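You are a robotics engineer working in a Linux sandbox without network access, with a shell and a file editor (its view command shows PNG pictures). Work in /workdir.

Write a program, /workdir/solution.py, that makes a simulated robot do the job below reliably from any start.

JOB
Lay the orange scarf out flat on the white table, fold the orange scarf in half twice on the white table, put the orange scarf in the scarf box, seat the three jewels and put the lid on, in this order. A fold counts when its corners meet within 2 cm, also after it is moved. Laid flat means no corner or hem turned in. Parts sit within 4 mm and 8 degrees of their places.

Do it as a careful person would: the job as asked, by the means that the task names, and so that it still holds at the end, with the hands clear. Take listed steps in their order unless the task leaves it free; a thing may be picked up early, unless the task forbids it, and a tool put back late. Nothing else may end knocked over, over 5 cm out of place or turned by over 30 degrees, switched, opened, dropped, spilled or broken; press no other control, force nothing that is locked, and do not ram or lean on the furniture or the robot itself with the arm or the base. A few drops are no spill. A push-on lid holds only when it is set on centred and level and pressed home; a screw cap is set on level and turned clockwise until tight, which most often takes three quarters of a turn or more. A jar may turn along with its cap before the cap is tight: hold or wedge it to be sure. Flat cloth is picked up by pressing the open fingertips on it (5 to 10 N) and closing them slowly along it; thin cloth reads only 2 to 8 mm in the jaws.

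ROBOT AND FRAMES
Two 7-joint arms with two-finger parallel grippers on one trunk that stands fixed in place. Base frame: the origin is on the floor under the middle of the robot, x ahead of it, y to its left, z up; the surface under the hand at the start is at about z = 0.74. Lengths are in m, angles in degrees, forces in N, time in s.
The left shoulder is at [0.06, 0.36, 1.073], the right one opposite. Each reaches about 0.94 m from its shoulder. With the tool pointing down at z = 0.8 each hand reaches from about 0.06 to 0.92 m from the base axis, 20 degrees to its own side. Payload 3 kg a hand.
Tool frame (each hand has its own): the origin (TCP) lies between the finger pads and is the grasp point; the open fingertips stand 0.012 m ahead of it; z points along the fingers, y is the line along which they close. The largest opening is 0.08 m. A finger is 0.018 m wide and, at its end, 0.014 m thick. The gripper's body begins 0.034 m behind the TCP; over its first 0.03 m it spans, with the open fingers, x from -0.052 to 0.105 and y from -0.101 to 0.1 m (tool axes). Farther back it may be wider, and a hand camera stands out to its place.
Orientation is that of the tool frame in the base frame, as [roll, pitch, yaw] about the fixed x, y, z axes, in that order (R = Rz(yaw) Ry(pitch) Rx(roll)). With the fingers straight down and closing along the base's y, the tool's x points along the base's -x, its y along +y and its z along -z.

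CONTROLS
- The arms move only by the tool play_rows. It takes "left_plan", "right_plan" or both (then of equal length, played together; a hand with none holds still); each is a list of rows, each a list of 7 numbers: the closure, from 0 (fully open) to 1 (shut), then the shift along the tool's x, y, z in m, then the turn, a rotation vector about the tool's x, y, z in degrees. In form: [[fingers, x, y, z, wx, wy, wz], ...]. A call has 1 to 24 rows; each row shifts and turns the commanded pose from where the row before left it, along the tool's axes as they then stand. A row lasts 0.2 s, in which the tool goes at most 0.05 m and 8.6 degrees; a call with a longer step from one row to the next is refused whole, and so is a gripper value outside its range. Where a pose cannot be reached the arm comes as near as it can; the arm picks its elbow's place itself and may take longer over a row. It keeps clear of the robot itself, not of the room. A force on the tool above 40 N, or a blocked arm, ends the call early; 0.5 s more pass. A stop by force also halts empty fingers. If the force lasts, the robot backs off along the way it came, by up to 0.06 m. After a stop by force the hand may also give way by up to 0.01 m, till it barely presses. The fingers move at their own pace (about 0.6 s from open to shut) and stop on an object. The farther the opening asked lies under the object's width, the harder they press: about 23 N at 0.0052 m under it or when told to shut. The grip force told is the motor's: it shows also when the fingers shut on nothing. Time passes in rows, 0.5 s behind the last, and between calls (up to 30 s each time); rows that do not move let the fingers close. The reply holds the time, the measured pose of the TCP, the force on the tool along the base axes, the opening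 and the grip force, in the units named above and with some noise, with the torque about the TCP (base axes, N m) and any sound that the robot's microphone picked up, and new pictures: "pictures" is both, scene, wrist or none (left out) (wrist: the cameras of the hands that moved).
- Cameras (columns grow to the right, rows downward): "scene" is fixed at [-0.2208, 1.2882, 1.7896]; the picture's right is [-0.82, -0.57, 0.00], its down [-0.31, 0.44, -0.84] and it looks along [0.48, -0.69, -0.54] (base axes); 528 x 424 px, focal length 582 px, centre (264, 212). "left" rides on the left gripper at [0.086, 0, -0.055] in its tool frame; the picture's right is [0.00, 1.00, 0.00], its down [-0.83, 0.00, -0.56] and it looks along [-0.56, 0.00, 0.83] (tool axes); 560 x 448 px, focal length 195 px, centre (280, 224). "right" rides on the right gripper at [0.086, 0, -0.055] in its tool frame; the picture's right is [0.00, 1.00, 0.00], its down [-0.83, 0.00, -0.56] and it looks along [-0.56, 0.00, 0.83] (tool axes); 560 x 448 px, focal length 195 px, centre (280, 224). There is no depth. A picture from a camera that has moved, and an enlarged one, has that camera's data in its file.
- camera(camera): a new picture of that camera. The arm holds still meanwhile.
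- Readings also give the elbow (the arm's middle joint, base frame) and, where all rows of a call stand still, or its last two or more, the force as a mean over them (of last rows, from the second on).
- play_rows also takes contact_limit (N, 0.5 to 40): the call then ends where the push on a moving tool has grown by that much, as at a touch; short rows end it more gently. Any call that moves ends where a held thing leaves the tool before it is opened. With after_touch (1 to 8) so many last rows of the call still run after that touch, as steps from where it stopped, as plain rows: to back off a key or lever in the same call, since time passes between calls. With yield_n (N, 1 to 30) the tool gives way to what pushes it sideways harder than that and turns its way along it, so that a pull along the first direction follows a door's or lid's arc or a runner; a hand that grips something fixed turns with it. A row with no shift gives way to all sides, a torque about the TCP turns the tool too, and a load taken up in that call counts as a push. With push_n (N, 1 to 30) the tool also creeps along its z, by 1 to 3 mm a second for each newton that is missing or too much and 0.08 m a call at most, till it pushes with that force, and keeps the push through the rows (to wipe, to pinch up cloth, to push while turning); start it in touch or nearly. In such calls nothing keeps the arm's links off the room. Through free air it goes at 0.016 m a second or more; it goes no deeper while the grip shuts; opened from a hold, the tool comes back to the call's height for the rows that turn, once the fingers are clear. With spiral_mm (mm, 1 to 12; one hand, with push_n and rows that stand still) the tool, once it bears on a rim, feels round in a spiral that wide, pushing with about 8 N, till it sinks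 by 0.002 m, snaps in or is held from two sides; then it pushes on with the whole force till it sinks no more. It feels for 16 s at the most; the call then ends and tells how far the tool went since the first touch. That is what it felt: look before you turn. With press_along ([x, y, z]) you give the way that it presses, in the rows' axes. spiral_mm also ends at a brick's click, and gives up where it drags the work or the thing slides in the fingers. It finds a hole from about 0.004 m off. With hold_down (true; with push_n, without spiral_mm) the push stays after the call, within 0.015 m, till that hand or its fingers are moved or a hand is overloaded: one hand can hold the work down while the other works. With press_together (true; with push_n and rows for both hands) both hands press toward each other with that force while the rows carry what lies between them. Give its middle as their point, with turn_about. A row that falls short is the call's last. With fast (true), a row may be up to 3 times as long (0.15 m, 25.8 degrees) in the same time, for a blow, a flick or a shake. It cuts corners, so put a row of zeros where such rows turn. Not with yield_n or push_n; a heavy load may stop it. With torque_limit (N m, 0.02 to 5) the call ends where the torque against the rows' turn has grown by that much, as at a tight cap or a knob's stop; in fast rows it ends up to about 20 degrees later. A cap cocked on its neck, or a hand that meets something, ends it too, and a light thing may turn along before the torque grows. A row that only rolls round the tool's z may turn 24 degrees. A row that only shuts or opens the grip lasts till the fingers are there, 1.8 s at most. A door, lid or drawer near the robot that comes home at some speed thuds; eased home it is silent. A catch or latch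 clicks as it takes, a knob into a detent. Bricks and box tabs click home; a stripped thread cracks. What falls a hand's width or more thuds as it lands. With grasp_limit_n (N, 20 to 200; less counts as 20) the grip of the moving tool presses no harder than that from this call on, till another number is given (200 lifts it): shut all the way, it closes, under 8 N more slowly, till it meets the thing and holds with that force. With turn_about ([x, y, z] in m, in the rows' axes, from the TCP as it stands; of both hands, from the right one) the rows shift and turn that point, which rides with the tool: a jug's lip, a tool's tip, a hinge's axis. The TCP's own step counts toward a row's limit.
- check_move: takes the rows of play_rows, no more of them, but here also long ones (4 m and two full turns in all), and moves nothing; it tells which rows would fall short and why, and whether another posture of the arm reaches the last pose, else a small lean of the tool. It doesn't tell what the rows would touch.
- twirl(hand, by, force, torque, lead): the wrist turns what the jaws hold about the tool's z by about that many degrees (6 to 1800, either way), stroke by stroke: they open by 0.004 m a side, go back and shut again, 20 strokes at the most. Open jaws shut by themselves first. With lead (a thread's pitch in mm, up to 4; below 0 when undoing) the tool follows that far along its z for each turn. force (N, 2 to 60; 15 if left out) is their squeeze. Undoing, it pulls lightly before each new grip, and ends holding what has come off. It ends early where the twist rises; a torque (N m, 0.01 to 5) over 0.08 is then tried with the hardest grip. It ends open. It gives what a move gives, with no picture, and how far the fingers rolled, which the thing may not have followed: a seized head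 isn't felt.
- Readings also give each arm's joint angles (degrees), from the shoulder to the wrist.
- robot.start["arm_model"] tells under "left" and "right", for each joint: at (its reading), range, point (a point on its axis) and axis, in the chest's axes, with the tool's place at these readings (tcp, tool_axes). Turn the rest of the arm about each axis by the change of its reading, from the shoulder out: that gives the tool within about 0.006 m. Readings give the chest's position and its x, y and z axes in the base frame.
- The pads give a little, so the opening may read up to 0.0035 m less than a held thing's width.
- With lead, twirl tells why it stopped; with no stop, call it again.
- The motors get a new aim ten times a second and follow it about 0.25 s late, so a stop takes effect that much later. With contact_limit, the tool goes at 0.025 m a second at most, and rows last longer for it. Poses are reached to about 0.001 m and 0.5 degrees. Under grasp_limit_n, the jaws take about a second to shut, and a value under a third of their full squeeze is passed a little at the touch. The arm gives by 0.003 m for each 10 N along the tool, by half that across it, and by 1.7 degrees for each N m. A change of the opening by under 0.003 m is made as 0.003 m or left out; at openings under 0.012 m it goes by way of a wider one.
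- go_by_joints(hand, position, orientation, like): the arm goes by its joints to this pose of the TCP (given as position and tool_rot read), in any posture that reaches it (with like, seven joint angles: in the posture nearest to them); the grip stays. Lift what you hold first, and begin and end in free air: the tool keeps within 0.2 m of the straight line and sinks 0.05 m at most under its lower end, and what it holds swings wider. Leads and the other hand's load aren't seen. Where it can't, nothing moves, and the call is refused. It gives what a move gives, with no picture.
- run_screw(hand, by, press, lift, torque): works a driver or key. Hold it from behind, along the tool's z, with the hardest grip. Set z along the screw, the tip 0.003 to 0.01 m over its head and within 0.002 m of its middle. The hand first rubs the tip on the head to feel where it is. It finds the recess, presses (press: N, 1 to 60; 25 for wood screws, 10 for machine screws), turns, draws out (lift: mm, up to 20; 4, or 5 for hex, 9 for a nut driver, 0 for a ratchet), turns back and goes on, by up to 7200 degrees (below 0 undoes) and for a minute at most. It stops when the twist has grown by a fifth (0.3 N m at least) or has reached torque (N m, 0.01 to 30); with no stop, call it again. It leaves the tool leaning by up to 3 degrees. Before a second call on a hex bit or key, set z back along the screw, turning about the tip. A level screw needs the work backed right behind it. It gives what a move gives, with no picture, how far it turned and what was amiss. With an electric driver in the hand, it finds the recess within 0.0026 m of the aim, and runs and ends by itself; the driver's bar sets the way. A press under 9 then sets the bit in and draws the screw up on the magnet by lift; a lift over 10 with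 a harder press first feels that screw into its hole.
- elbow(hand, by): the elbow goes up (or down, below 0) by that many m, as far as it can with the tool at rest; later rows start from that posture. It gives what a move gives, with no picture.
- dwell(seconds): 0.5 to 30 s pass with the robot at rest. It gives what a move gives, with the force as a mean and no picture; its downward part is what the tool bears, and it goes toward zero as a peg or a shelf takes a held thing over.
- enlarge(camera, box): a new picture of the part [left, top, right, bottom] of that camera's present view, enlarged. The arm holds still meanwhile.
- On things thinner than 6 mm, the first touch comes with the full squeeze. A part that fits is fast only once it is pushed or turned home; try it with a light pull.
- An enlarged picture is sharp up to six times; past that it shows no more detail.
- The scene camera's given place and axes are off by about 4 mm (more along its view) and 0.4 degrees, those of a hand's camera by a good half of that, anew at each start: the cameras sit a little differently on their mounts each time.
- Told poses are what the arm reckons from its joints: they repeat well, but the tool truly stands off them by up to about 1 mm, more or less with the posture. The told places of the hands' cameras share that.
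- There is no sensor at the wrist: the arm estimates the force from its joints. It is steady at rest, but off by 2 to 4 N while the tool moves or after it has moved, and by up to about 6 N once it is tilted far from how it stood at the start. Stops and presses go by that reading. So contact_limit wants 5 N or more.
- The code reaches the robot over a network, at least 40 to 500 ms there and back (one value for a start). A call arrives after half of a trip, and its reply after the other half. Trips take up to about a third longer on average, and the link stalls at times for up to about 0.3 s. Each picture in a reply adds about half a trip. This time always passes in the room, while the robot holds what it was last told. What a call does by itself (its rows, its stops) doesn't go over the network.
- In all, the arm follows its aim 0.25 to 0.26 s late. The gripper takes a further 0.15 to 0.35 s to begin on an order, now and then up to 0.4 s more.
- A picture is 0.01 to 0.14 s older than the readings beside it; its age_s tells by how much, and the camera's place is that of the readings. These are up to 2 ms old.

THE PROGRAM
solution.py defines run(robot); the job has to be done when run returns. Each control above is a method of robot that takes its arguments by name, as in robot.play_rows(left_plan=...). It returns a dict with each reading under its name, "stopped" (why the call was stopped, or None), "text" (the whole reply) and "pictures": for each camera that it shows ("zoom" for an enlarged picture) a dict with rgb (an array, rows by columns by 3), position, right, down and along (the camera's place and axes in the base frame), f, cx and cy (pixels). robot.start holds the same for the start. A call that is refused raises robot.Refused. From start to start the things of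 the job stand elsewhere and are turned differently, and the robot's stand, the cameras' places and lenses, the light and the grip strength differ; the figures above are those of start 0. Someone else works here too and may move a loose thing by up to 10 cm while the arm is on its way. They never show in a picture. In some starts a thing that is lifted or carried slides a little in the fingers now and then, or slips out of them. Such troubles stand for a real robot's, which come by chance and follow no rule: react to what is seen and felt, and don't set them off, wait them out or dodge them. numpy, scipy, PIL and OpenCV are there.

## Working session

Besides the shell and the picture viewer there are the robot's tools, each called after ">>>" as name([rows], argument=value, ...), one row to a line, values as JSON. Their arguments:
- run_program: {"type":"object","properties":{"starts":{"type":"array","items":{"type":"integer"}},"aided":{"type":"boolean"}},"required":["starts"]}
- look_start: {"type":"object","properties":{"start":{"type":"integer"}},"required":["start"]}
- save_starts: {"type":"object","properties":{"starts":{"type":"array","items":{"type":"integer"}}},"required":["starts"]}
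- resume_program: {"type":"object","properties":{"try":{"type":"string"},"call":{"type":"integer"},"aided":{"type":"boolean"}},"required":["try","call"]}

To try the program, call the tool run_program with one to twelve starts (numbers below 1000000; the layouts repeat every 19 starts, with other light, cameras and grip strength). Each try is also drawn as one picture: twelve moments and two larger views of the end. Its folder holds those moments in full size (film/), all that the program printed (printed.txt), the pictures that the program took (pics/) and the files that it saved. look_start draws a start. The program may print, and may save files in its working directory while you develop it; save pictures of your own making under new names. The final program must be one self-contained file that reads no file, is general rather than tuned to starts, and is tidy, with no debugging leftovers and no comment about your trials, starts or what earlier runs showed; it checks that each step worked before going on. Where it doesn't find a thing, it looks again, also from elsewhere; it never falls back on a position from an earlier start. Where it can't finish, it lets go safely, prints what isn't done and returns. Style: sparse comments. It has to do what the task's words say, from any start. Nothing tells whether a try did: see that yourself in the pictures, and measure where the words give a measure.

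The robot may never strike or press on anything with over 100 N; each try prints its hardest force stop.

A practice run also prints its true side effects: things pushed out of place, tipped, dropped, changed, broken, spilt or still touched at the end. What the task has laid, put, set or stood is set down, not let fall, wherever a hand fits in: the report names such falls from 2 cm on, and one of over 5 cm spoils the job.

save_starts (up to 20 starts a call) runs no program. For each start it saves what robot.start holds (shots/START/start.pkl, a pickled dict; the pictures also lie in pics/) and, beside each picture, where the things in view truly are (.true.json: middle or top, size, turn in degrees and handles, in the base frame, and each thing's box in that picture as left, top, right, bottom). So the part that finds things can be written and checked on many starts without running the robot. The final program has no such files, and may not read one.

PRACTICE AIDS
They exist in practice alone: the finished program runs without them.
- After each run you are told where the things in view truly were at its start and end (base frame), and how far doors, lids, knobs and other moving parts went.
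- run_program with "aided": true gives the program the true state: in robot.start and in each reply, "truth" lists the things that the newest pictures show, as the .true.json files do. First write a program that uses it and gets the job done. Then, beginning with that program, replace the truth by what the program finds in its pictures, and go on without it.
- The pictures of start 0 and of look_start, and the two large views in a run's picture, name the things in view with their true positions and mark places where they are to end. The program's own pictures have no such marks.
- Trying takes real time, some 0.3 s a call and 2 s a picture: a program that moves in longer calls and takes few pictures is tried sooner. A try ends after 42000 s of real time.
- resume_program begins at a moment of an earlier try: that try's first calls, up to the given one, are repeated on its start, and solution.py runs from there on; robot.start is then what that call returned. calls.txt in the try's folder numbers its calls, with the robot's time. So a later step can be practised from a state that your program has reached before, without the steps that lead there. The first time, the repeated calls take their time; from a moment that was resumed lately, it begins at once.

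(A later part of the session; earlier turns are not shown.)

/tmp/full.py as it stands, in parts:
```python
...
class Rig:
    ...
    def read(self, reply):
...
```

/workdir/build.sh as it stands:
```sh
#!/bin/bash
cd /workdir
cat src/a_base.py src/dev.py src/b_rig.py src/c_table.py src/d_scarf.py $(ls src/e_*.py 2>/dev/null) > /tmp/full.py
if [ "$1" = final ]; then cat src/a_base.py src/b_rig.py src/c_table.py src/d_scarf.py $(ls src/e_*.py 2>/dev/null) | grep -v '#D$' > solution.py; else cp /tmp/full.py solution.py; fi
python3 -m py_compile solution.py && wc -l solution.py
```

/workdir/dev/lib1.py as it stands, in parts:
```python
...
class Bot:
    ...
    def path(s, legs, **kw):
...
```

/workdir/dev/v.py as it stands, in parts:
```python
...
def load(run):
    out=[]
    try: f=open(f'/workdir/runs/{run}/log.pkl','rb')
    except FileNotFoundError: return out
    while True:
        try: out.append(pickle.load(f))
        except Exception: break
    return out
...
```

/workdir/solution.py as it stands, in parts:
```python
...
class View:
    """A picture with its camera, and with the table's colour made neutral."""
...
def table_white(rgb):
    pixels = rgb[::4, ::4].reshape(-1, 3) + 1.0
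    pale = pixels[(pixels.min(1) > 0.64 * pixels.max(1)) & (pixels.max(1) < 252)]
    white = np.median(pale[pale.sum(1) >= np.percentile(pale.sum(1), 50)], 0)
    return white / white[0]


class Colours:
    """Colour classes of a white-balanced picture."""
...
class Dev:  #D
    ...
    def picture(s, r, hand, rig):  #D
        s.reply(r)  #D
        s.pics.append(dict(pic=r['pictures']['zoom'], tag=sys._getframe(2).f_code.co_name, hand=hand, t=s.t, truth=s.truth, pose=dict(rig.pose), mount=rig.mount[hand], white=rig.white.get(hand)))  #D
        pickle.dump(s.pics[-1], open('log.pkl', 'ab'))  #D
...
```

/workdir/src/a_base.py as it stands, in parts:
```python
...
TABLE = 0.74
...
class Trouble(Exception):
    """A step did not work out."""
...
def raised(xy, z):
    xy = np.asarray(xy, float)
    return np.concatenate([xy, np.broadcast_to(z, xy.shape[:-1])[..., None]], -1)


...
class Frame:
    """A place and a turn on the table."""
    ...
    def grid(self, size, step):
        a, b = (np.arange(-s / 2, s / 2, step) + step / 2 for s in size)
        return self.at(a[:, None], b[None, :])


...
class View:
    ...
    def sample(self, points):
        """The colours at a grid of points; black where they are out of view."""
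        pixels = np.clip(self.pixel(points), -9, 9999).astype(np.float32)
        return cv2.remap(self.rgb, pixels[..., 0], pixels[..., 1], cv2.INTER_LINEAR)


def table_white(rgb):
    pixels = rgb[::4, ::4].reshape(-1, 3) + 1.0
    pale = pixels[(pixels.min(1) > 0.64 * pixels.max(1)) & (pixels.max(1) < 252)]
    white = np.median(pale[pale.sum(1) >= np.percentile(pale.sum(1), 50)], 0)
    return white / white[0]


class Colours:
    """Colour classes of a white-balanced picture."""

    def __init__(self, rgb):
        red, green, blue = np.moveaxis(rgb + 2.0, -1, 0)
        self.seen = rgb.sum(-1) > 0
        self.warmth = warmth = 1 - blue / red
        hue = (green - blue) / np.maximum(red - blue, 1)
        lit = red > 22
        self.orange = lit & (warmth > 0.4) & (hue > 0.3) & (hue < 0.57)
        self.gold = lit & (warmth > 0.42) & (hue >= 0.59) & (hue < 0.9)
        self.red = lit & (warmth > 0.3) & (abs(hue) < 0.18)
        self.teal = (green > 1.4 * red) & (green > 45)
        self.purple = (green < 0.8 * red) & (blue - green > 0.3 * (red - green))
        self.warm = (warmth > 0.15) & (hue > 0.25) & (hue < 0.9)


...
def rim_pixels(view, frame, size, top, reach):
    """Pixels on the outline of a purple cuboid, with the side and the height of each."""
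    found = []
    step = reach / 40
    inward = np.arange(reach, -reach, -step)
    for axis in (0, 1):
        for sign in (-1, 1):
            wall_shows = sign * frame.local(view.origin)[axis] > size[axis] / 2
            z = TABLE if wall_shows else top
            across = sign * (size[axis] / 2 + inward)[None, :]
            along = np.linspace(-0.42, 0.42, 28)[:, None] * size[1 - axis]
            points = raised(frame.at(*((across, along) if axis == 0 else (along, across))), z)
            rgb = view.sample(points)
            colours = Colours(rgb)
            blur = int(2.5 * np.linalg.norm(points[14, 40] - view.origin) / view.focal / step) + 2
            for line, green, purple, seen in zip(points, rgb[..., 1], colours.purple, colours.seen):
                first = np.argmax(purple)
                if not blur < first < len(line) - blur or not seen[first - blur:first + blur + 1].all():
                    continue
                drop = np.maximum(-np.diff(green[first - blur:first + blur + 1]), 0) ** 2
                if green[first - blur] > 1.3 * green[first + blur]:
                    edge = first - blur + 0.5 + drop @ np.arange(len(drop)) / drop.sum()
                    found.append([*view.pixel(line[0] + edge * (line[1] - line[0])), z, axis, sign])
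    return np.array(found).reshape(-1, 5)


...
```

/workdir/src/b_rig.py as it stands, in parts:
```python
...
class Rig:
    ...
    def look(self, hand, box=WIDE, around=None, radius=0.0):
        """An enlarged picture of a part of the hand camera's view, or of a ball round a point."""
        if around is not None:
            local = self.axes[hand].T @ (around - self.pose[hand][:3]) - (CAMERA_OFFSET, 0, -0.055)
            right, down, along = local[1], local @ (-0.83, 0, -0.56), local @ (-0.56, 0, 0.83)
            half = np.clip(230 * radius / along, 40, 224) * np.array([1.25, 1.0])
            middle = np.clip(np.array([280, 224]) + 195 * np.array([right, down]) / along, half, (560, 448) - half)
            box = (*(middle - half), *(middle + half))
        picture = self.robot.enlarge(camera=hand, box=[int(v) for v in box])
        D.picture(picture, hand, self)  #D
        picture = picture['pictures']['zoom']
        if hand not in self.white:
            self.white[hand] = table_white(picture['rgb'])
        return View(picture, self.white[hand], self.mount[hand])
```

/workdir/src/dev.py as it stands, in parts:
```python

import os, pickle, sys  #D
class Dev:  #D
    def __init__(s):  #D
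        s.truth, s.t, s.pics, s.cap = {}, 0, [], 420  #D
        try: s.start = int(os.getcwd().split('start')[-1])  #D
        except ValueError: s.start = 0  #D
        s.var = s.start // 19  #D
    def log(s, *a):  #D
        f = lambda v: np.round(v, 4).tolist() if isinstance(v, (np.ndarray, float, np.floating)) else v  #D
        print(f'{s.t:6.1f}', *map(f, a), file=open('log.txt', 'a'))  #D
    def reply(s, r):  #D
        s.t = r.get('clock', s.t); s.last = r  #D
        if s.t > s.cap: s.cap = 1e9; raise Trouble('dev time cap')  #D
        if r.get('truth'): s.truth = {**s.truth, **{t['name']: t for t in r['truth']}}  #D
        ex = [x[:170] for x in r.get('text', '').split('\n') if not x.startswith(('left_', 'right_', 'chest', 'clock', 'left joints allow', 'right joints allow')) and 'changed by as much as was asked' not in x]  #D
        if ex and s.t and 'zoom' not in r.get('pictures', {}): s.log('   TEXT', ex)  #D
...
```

View /workdir/pics/a.png

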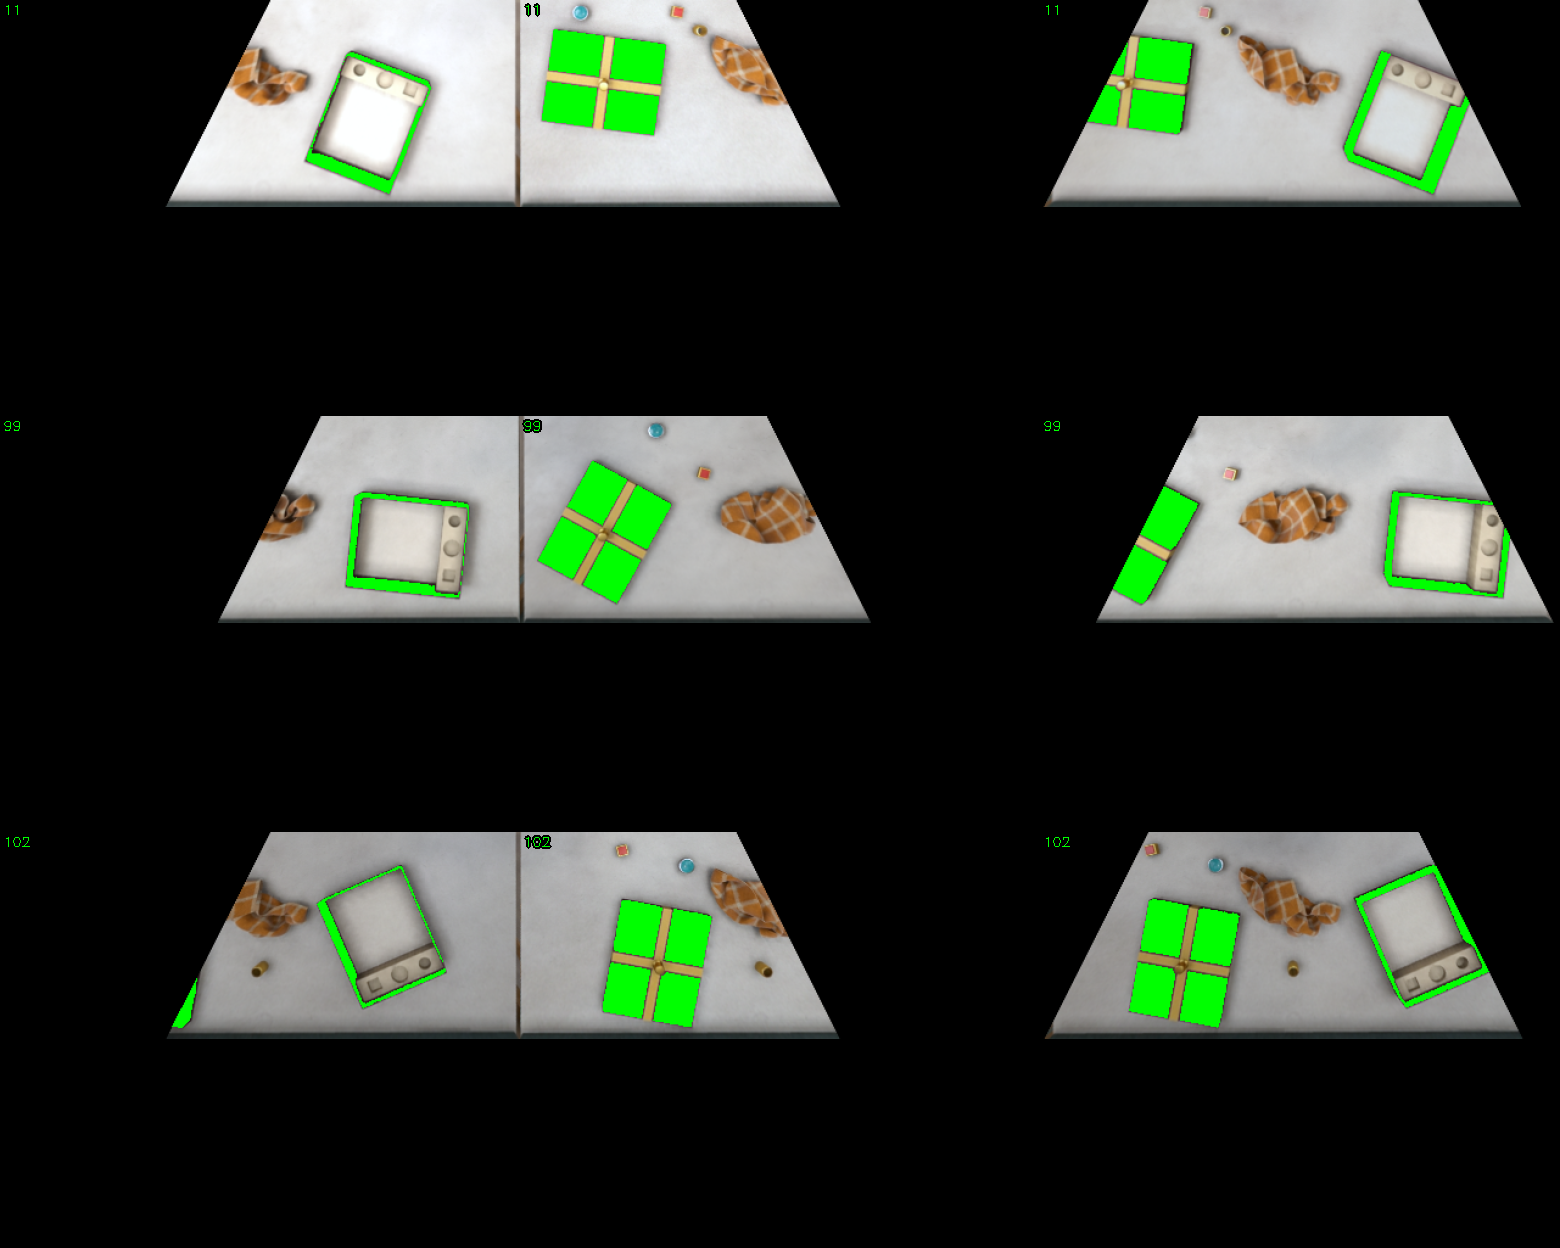

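```bash
cd /workdir && python3 dev/v.py cols=3 w=540 013_10:7,8,9,28,29,30
```

```text
(no output)
```

View /workdir/pics/a.png

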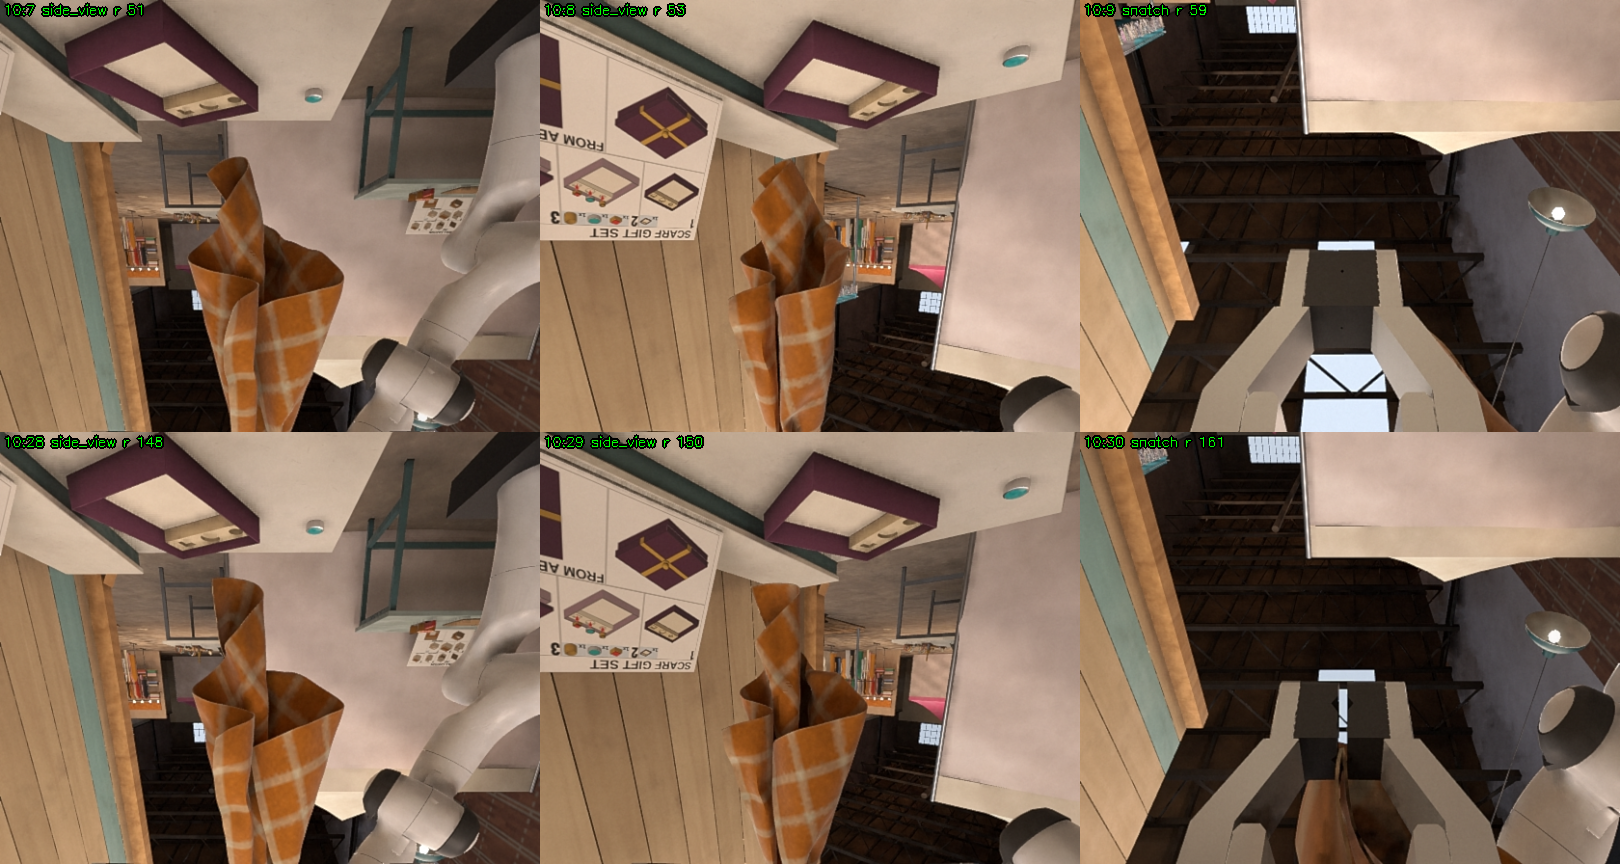

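```bash
cd /workdir && cat > dev/t5.py <<'EOF'
import sys; sys.path.insert(0,'/workdir'); sys.path.insert(0,'/workdir/dev')
from solution import *
from v import load, sheet
ims=[]
for s in (0,1,2,3,6,7,10,95,105):
    P=load(f'013_start{s}')
    for p in P:
        if p['tag'] not in('close_look','take_jewel'): continue
        own=table_white(p['pic']['rgb'])
        v=View(p['pic'],p['white'],np.zeros(6))
        c=Colours(v.rgb)
        lab=np.zeros(v.rgb.shape); lab[c.orange]=(255,100,0); lab[c.gold]=(255,255,0); lab[c.red]=(255,0,0); lab[c.teal]=(0,255,255); lab[c.purple]=(200,0,255)
        print(s,p['tag'],(own/p['white']).round(3),p['pic']['rgb'].shape)
        ims+=[(np.hstack([v.rgb,lab])[:,::1],f"{s} {p['tag']}")]
tiles=[cv2.resize(np.clip(i,0,255).astype(np.uint8),(400,160),interpolation=cv2.INTER_AREA) for i,_ in ims]
while len(tiles)%4: tiles.append(tiles[0]*0)
cv2.imwrite('pics/a.png',np.vstack([np.hstack(tiles[i:i+4]) for i in range(0,len(tiles),4)])[...,::-1])
EOF
python3 dev/t5.py; nproc
```

```text
0 close_look [1.    0.998 0.985] (448, 560, 3)
0 take_jewel [1.    1.004 1.008] (448, 560, 3)
1 close_look [1.    0.994 0.995] (448, 560, 3)
1 take_jewel [1.    0.985 0.984] (448, 560, 3)
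1 close_look [1.    0.994 0.996] (448, 560, 3)
1 take_jewel [1.   1.   1.01] (448, 560, 3)
2 close_look [1.    0.991 0.971] (448, 560, 3)
2 take_jewel [1.    0.997 0.994] (448, 560, 3)
3 close_look [1.    1.049 1.094] (448, 560, 3)
3 take_jewel [1.    1.049 1.104] (448, 560, 3)
6 close_look [1.    0.994 0.997] (448, 560, 3)
6 take_jewel [1.    0.987 0.98 ] (448, 560, 3)
6 close_look [1.    1.    1.004] (448, 560, 3)
6 take_jewel [1.    1.001 1.004] (448, 560, 3)
6 close_look [1.    0.987 0.963] (448, 560, 3)
6 take_jewel [1.    1.001 1.003] (448, 560, 3)
7 close_look [1.    0.986 0.988] (448, 560, 3)
7 take_jewel [1.    1.007 1.018] (448, 560, 3)
10 close_look [1.    0.999 0.989] (448, 560, 3)
10 take_jewel [1.    0.986 0.979] (448, 560, 3)
95 close_look [1.    0.986 0.975] (448, 560, 3)
95 take_jewel [1.    0.989 0.989] (448, 560, 3)
105 close_look [1.    0.979 0.959] (448, 560, 3)
105 take_jewel [1.    0.99  0.987] (448, 560, 3)
105 close_look [1.    0.989 0.974] (448, 560, 3)
105 take_jewel [1.    0.999 1.005] (448, 560, 3)
2
```

View /workdir/pics/a.png

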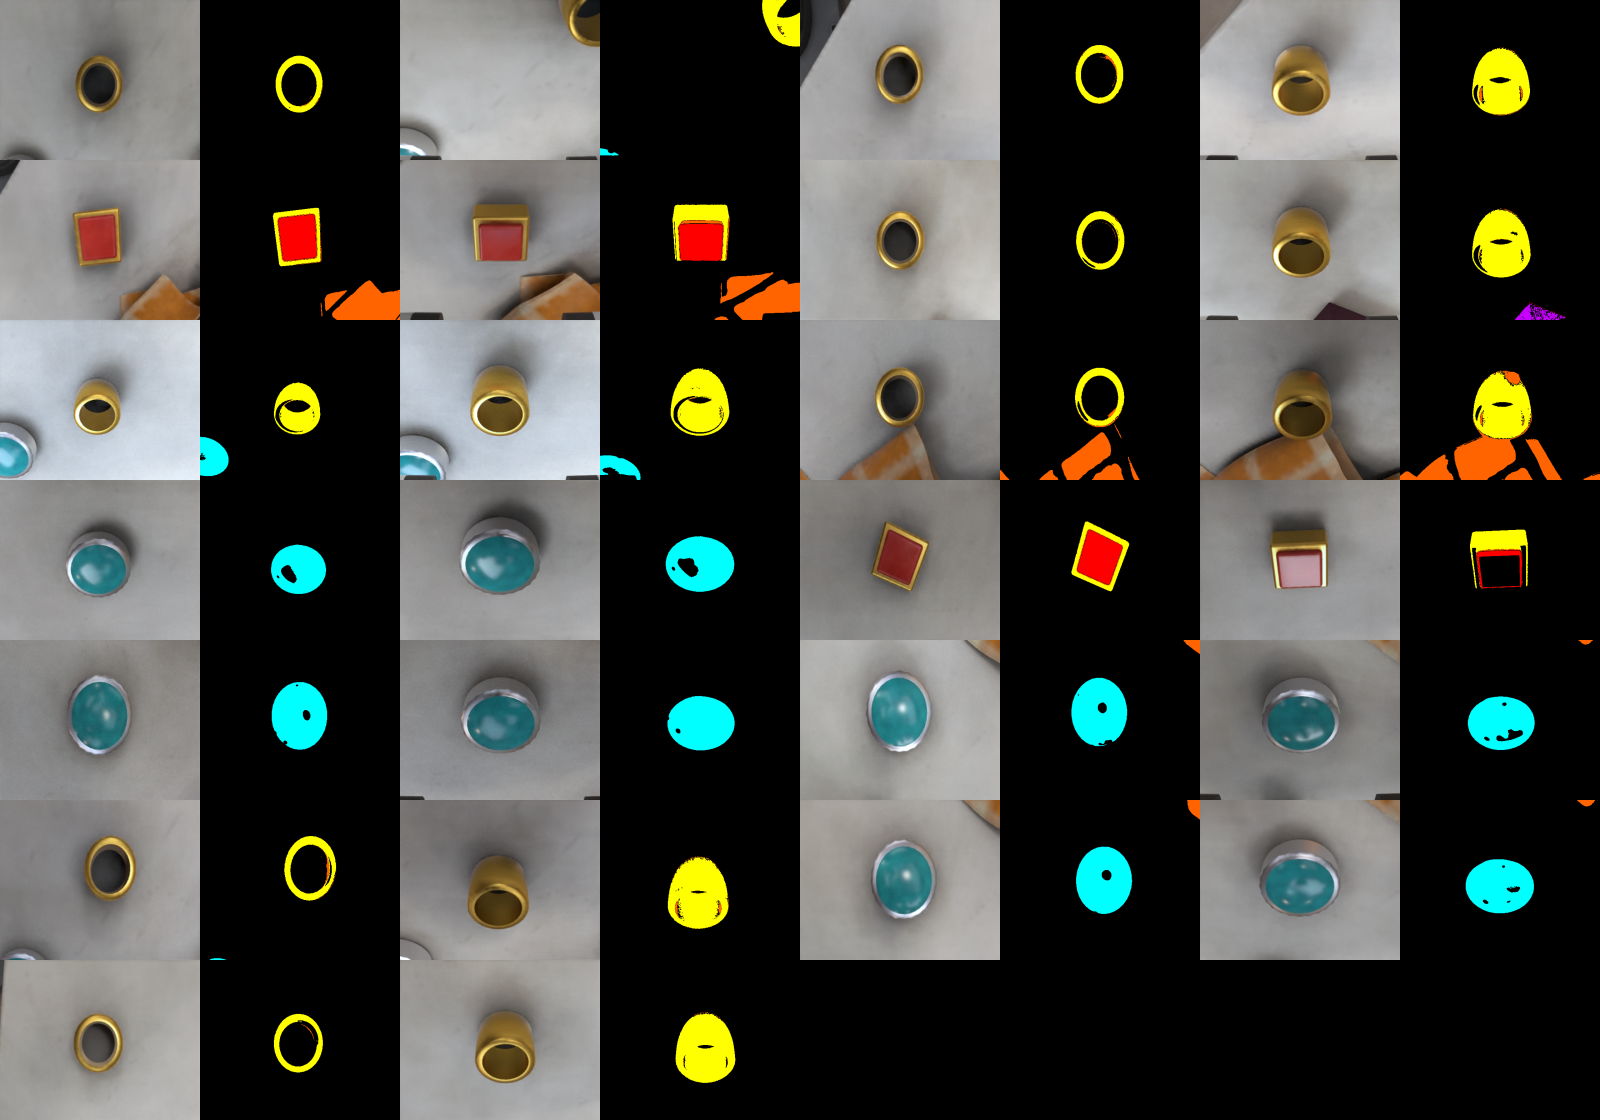

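```bash
cd /workdir && python3 - <<'EOF'
import re
def sub(path, old, new, n=1):
    s=open(path).read()
    assert s.count(old)>=1, (path, old)
    open(path,'w').write(s.replace(old,new) if n==0 else s.replace(old,new,n))
A='src/a_base.py'
sub(A,"""    found = []
    step = reach / 40
    inward = np.arange(reach, -reach, -step)
""","""    found = []
    blur = 14
    step = 2.5 * np.linalg.norm(raised(frame.xy, top) - view.origin) / view.focal / (blur - 2)
    inward = np.arange(reach + blur * step, -reach - blur * step, -step)
""")
sub(A,"""            blur = int(2.5 * np.linalg.norm(points[14, 40] - view.origin) / view.focal / step) + 2
""","")
sub(A,"self.red = lit & (warmth > 0.3) & (abs(hue) < 0.18)","self.red = lit & (green < 0.82 * red) & (abs(blue - green) < 0.22 * (red - green))")
sub(A,"self.purple = (green < 0.8 * red) & (blue - green > 0.3 * (red - green))","self.purple = (green < 0.8 * red) & (blue - green > 0.35 * (red - green))")
sub('src/dev.py',"import os, pickle, sys  #D","import os, pickle, sys, time  #D")
sub('src/dev.py',"s.var = s.start // 19  #D","s.var = s.start // 19; s.t0 = time.time()  #D")
sub('src/dev.py',"print(f'{s.t:6.1f}', *map(f, a)","print(f'{s.t:5.0f}|{(time.time() - s.t0) / 60:.0f}', *map(f, a)")
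sub('src/dev.py',"raise Trouble('dev time cap')","s.log('CAP'); raise SystemExit")
EOF
./build.sh; python3 dev/t4.py | grep -- '->'; python3 dev/v.py cols=3 w=500 013_3:0,1,2
```

```text
1140 solution.py
  -> {'box': (array([0.727, 0.309]), 68.5)}
  -> {'lid': (array([ 0.638, -0.393]), -7.5)}
  -> {'box': (array([0.725, 0.308]), 68.4)}
  -> {'box': (array([0.696, 0.308]), -5.9)}
  -> {'lid': (array([ 0.673, -0.494]), 61.2)}
  -> {'box': (array([0.694, 0.304]), -6.4)}
  -> {'box': (array([0.683, 0.343]), -66.5)}
  -> {'lid': (array([ 0.763, -0.259]), 79.5)}
  -> {'lid': (array([ 0.762, -0.251]), 79.8), 'box': (array([0.681, 0.339]), -66.7)}
```

View /workdir/pics/a.png

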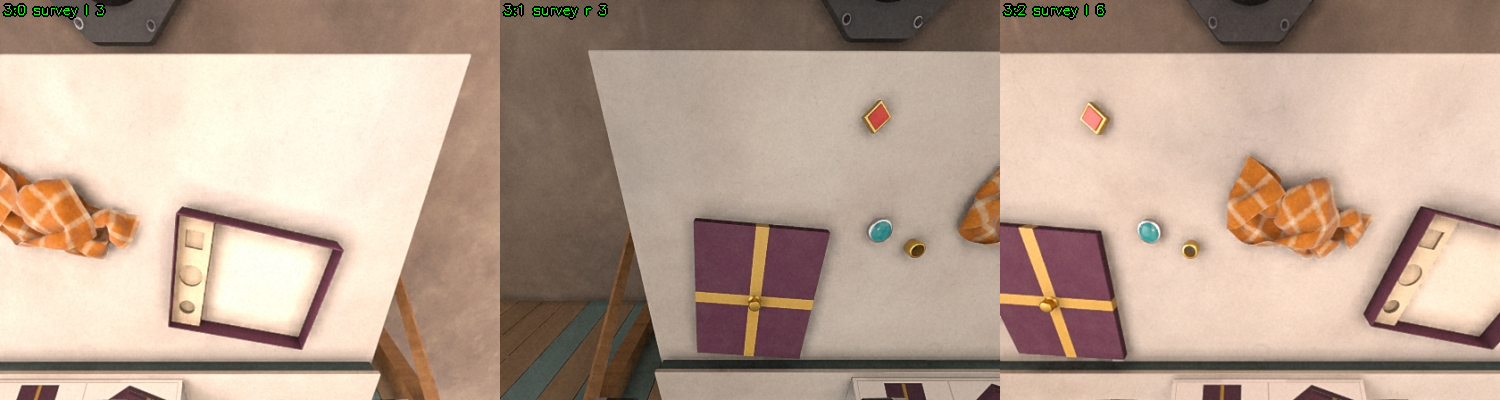

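```bash
cd /workdir && python3 - <<'EOF'
def sub(path, old, new, n=1):
    s=open(path).read()
    assert s.count(old)>=1, (path, old)
    open(path,'w').write(s.replace(old,new) if n==0 else s.replace(old,new,n))
A='src/a_base.py'
s=open(A).read()
i=s.index('def table_white'); j=s.index('class Colours')
s=s[:i]+'''def table_white(picture):
    """The colour cast of a picture from above, read off the table top."""
    view = View(picture, np.ones(3), np.zeros(6))
    pixels = view.sample(raised(Frame((0.63, 0.7 * view.origin[1])).grid((0.38, 0.6), 0.004), TABLE)).reshape(-1, 3)
    pale = pixels[(pixels.min(1) > 0.64 * pixels.max(1)) & (pixels.max(1) < 252)]
    return np.median(pale / pale[:, :1], 0)


'''+s[j:]
open(A,'w').write(s)
sub('src/b_rig.py',"table_white(picture['rgb'])","table_white(picture)")
EOF
./build.sh; cat > dev/t6.py <<'EOF'
import sys; sys.path.insert(0,'/workdir'); sys.path.insert(0,'/workdir/dev')
from solution import *
from v import load, sheet
for s in (0,1,2,3,6,7,10,11,95,99,102,105):
    P=load(f'013_start{s}')
    w=table_white(P[0]['pic'])
    out=[(table_white(P[2]['pic'])/w)[1:].round(3)]
    for p in P:
        if p['tag']=='close_look':
            px=p['pic']['rgb'].reshape(-1,3)+0.5; out.append((np.median(px/px[:,:1],0)/w)[1:].round(3))
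    print(s,w.round(3),table_white(P[1]['pic']).round(3),*out)
EOF
python3 dev/t6.py
```

```text
1141 solution.py
0 [1.    0.967 0.876] [1.    0.953 0.867] [1.002 1.002] [0.998 0.992]
1 [1.    0.897 0.808] [1.    0.904 0.815] [1.003 1.008] [1.005 1.016] [1.    1.009]
2 [1.    0.856 0.765] [1.    0.965 0.887] [1.004 1.007] [0.995 0.985]
3 [1.    0.868 0.778] [1.    0.911 0.833] [1.016 1.028] [1.02  1.043]
6 [1.    0.995 0.955] [1.    0.852 0.755] [1.004 1.006] [1.005 1.006] [1.005 1.014] [0.99  0.971]
7 [1.    0.908 0.829] [1.    0.916 0.81 ] [1.003 1.005] [0.999 0.993]
10 [1.    0.914 0.809] [1.    0.88  0.766] [1.002 1.003] [1.    0.994]
11 [1.    0.958 0.857] [1.    0.91  0.782] [0.999 0.998]
95 [1.    0.888 0.805] [1.    0.914 0.816] [1.003 1.006] [0.997 1.001]
99 [1.    0.931 0.854] [1.    0.942 0.887] [1.    0.999]
102 [1.    0.904 0.808] [1.    0.903 0.811] [1.003 1.007]
105 [1.    0.869 0.768] [1.    0.877 0.767] [1.003 1.006] [0.988 0.968] [0.993 0.971]
```

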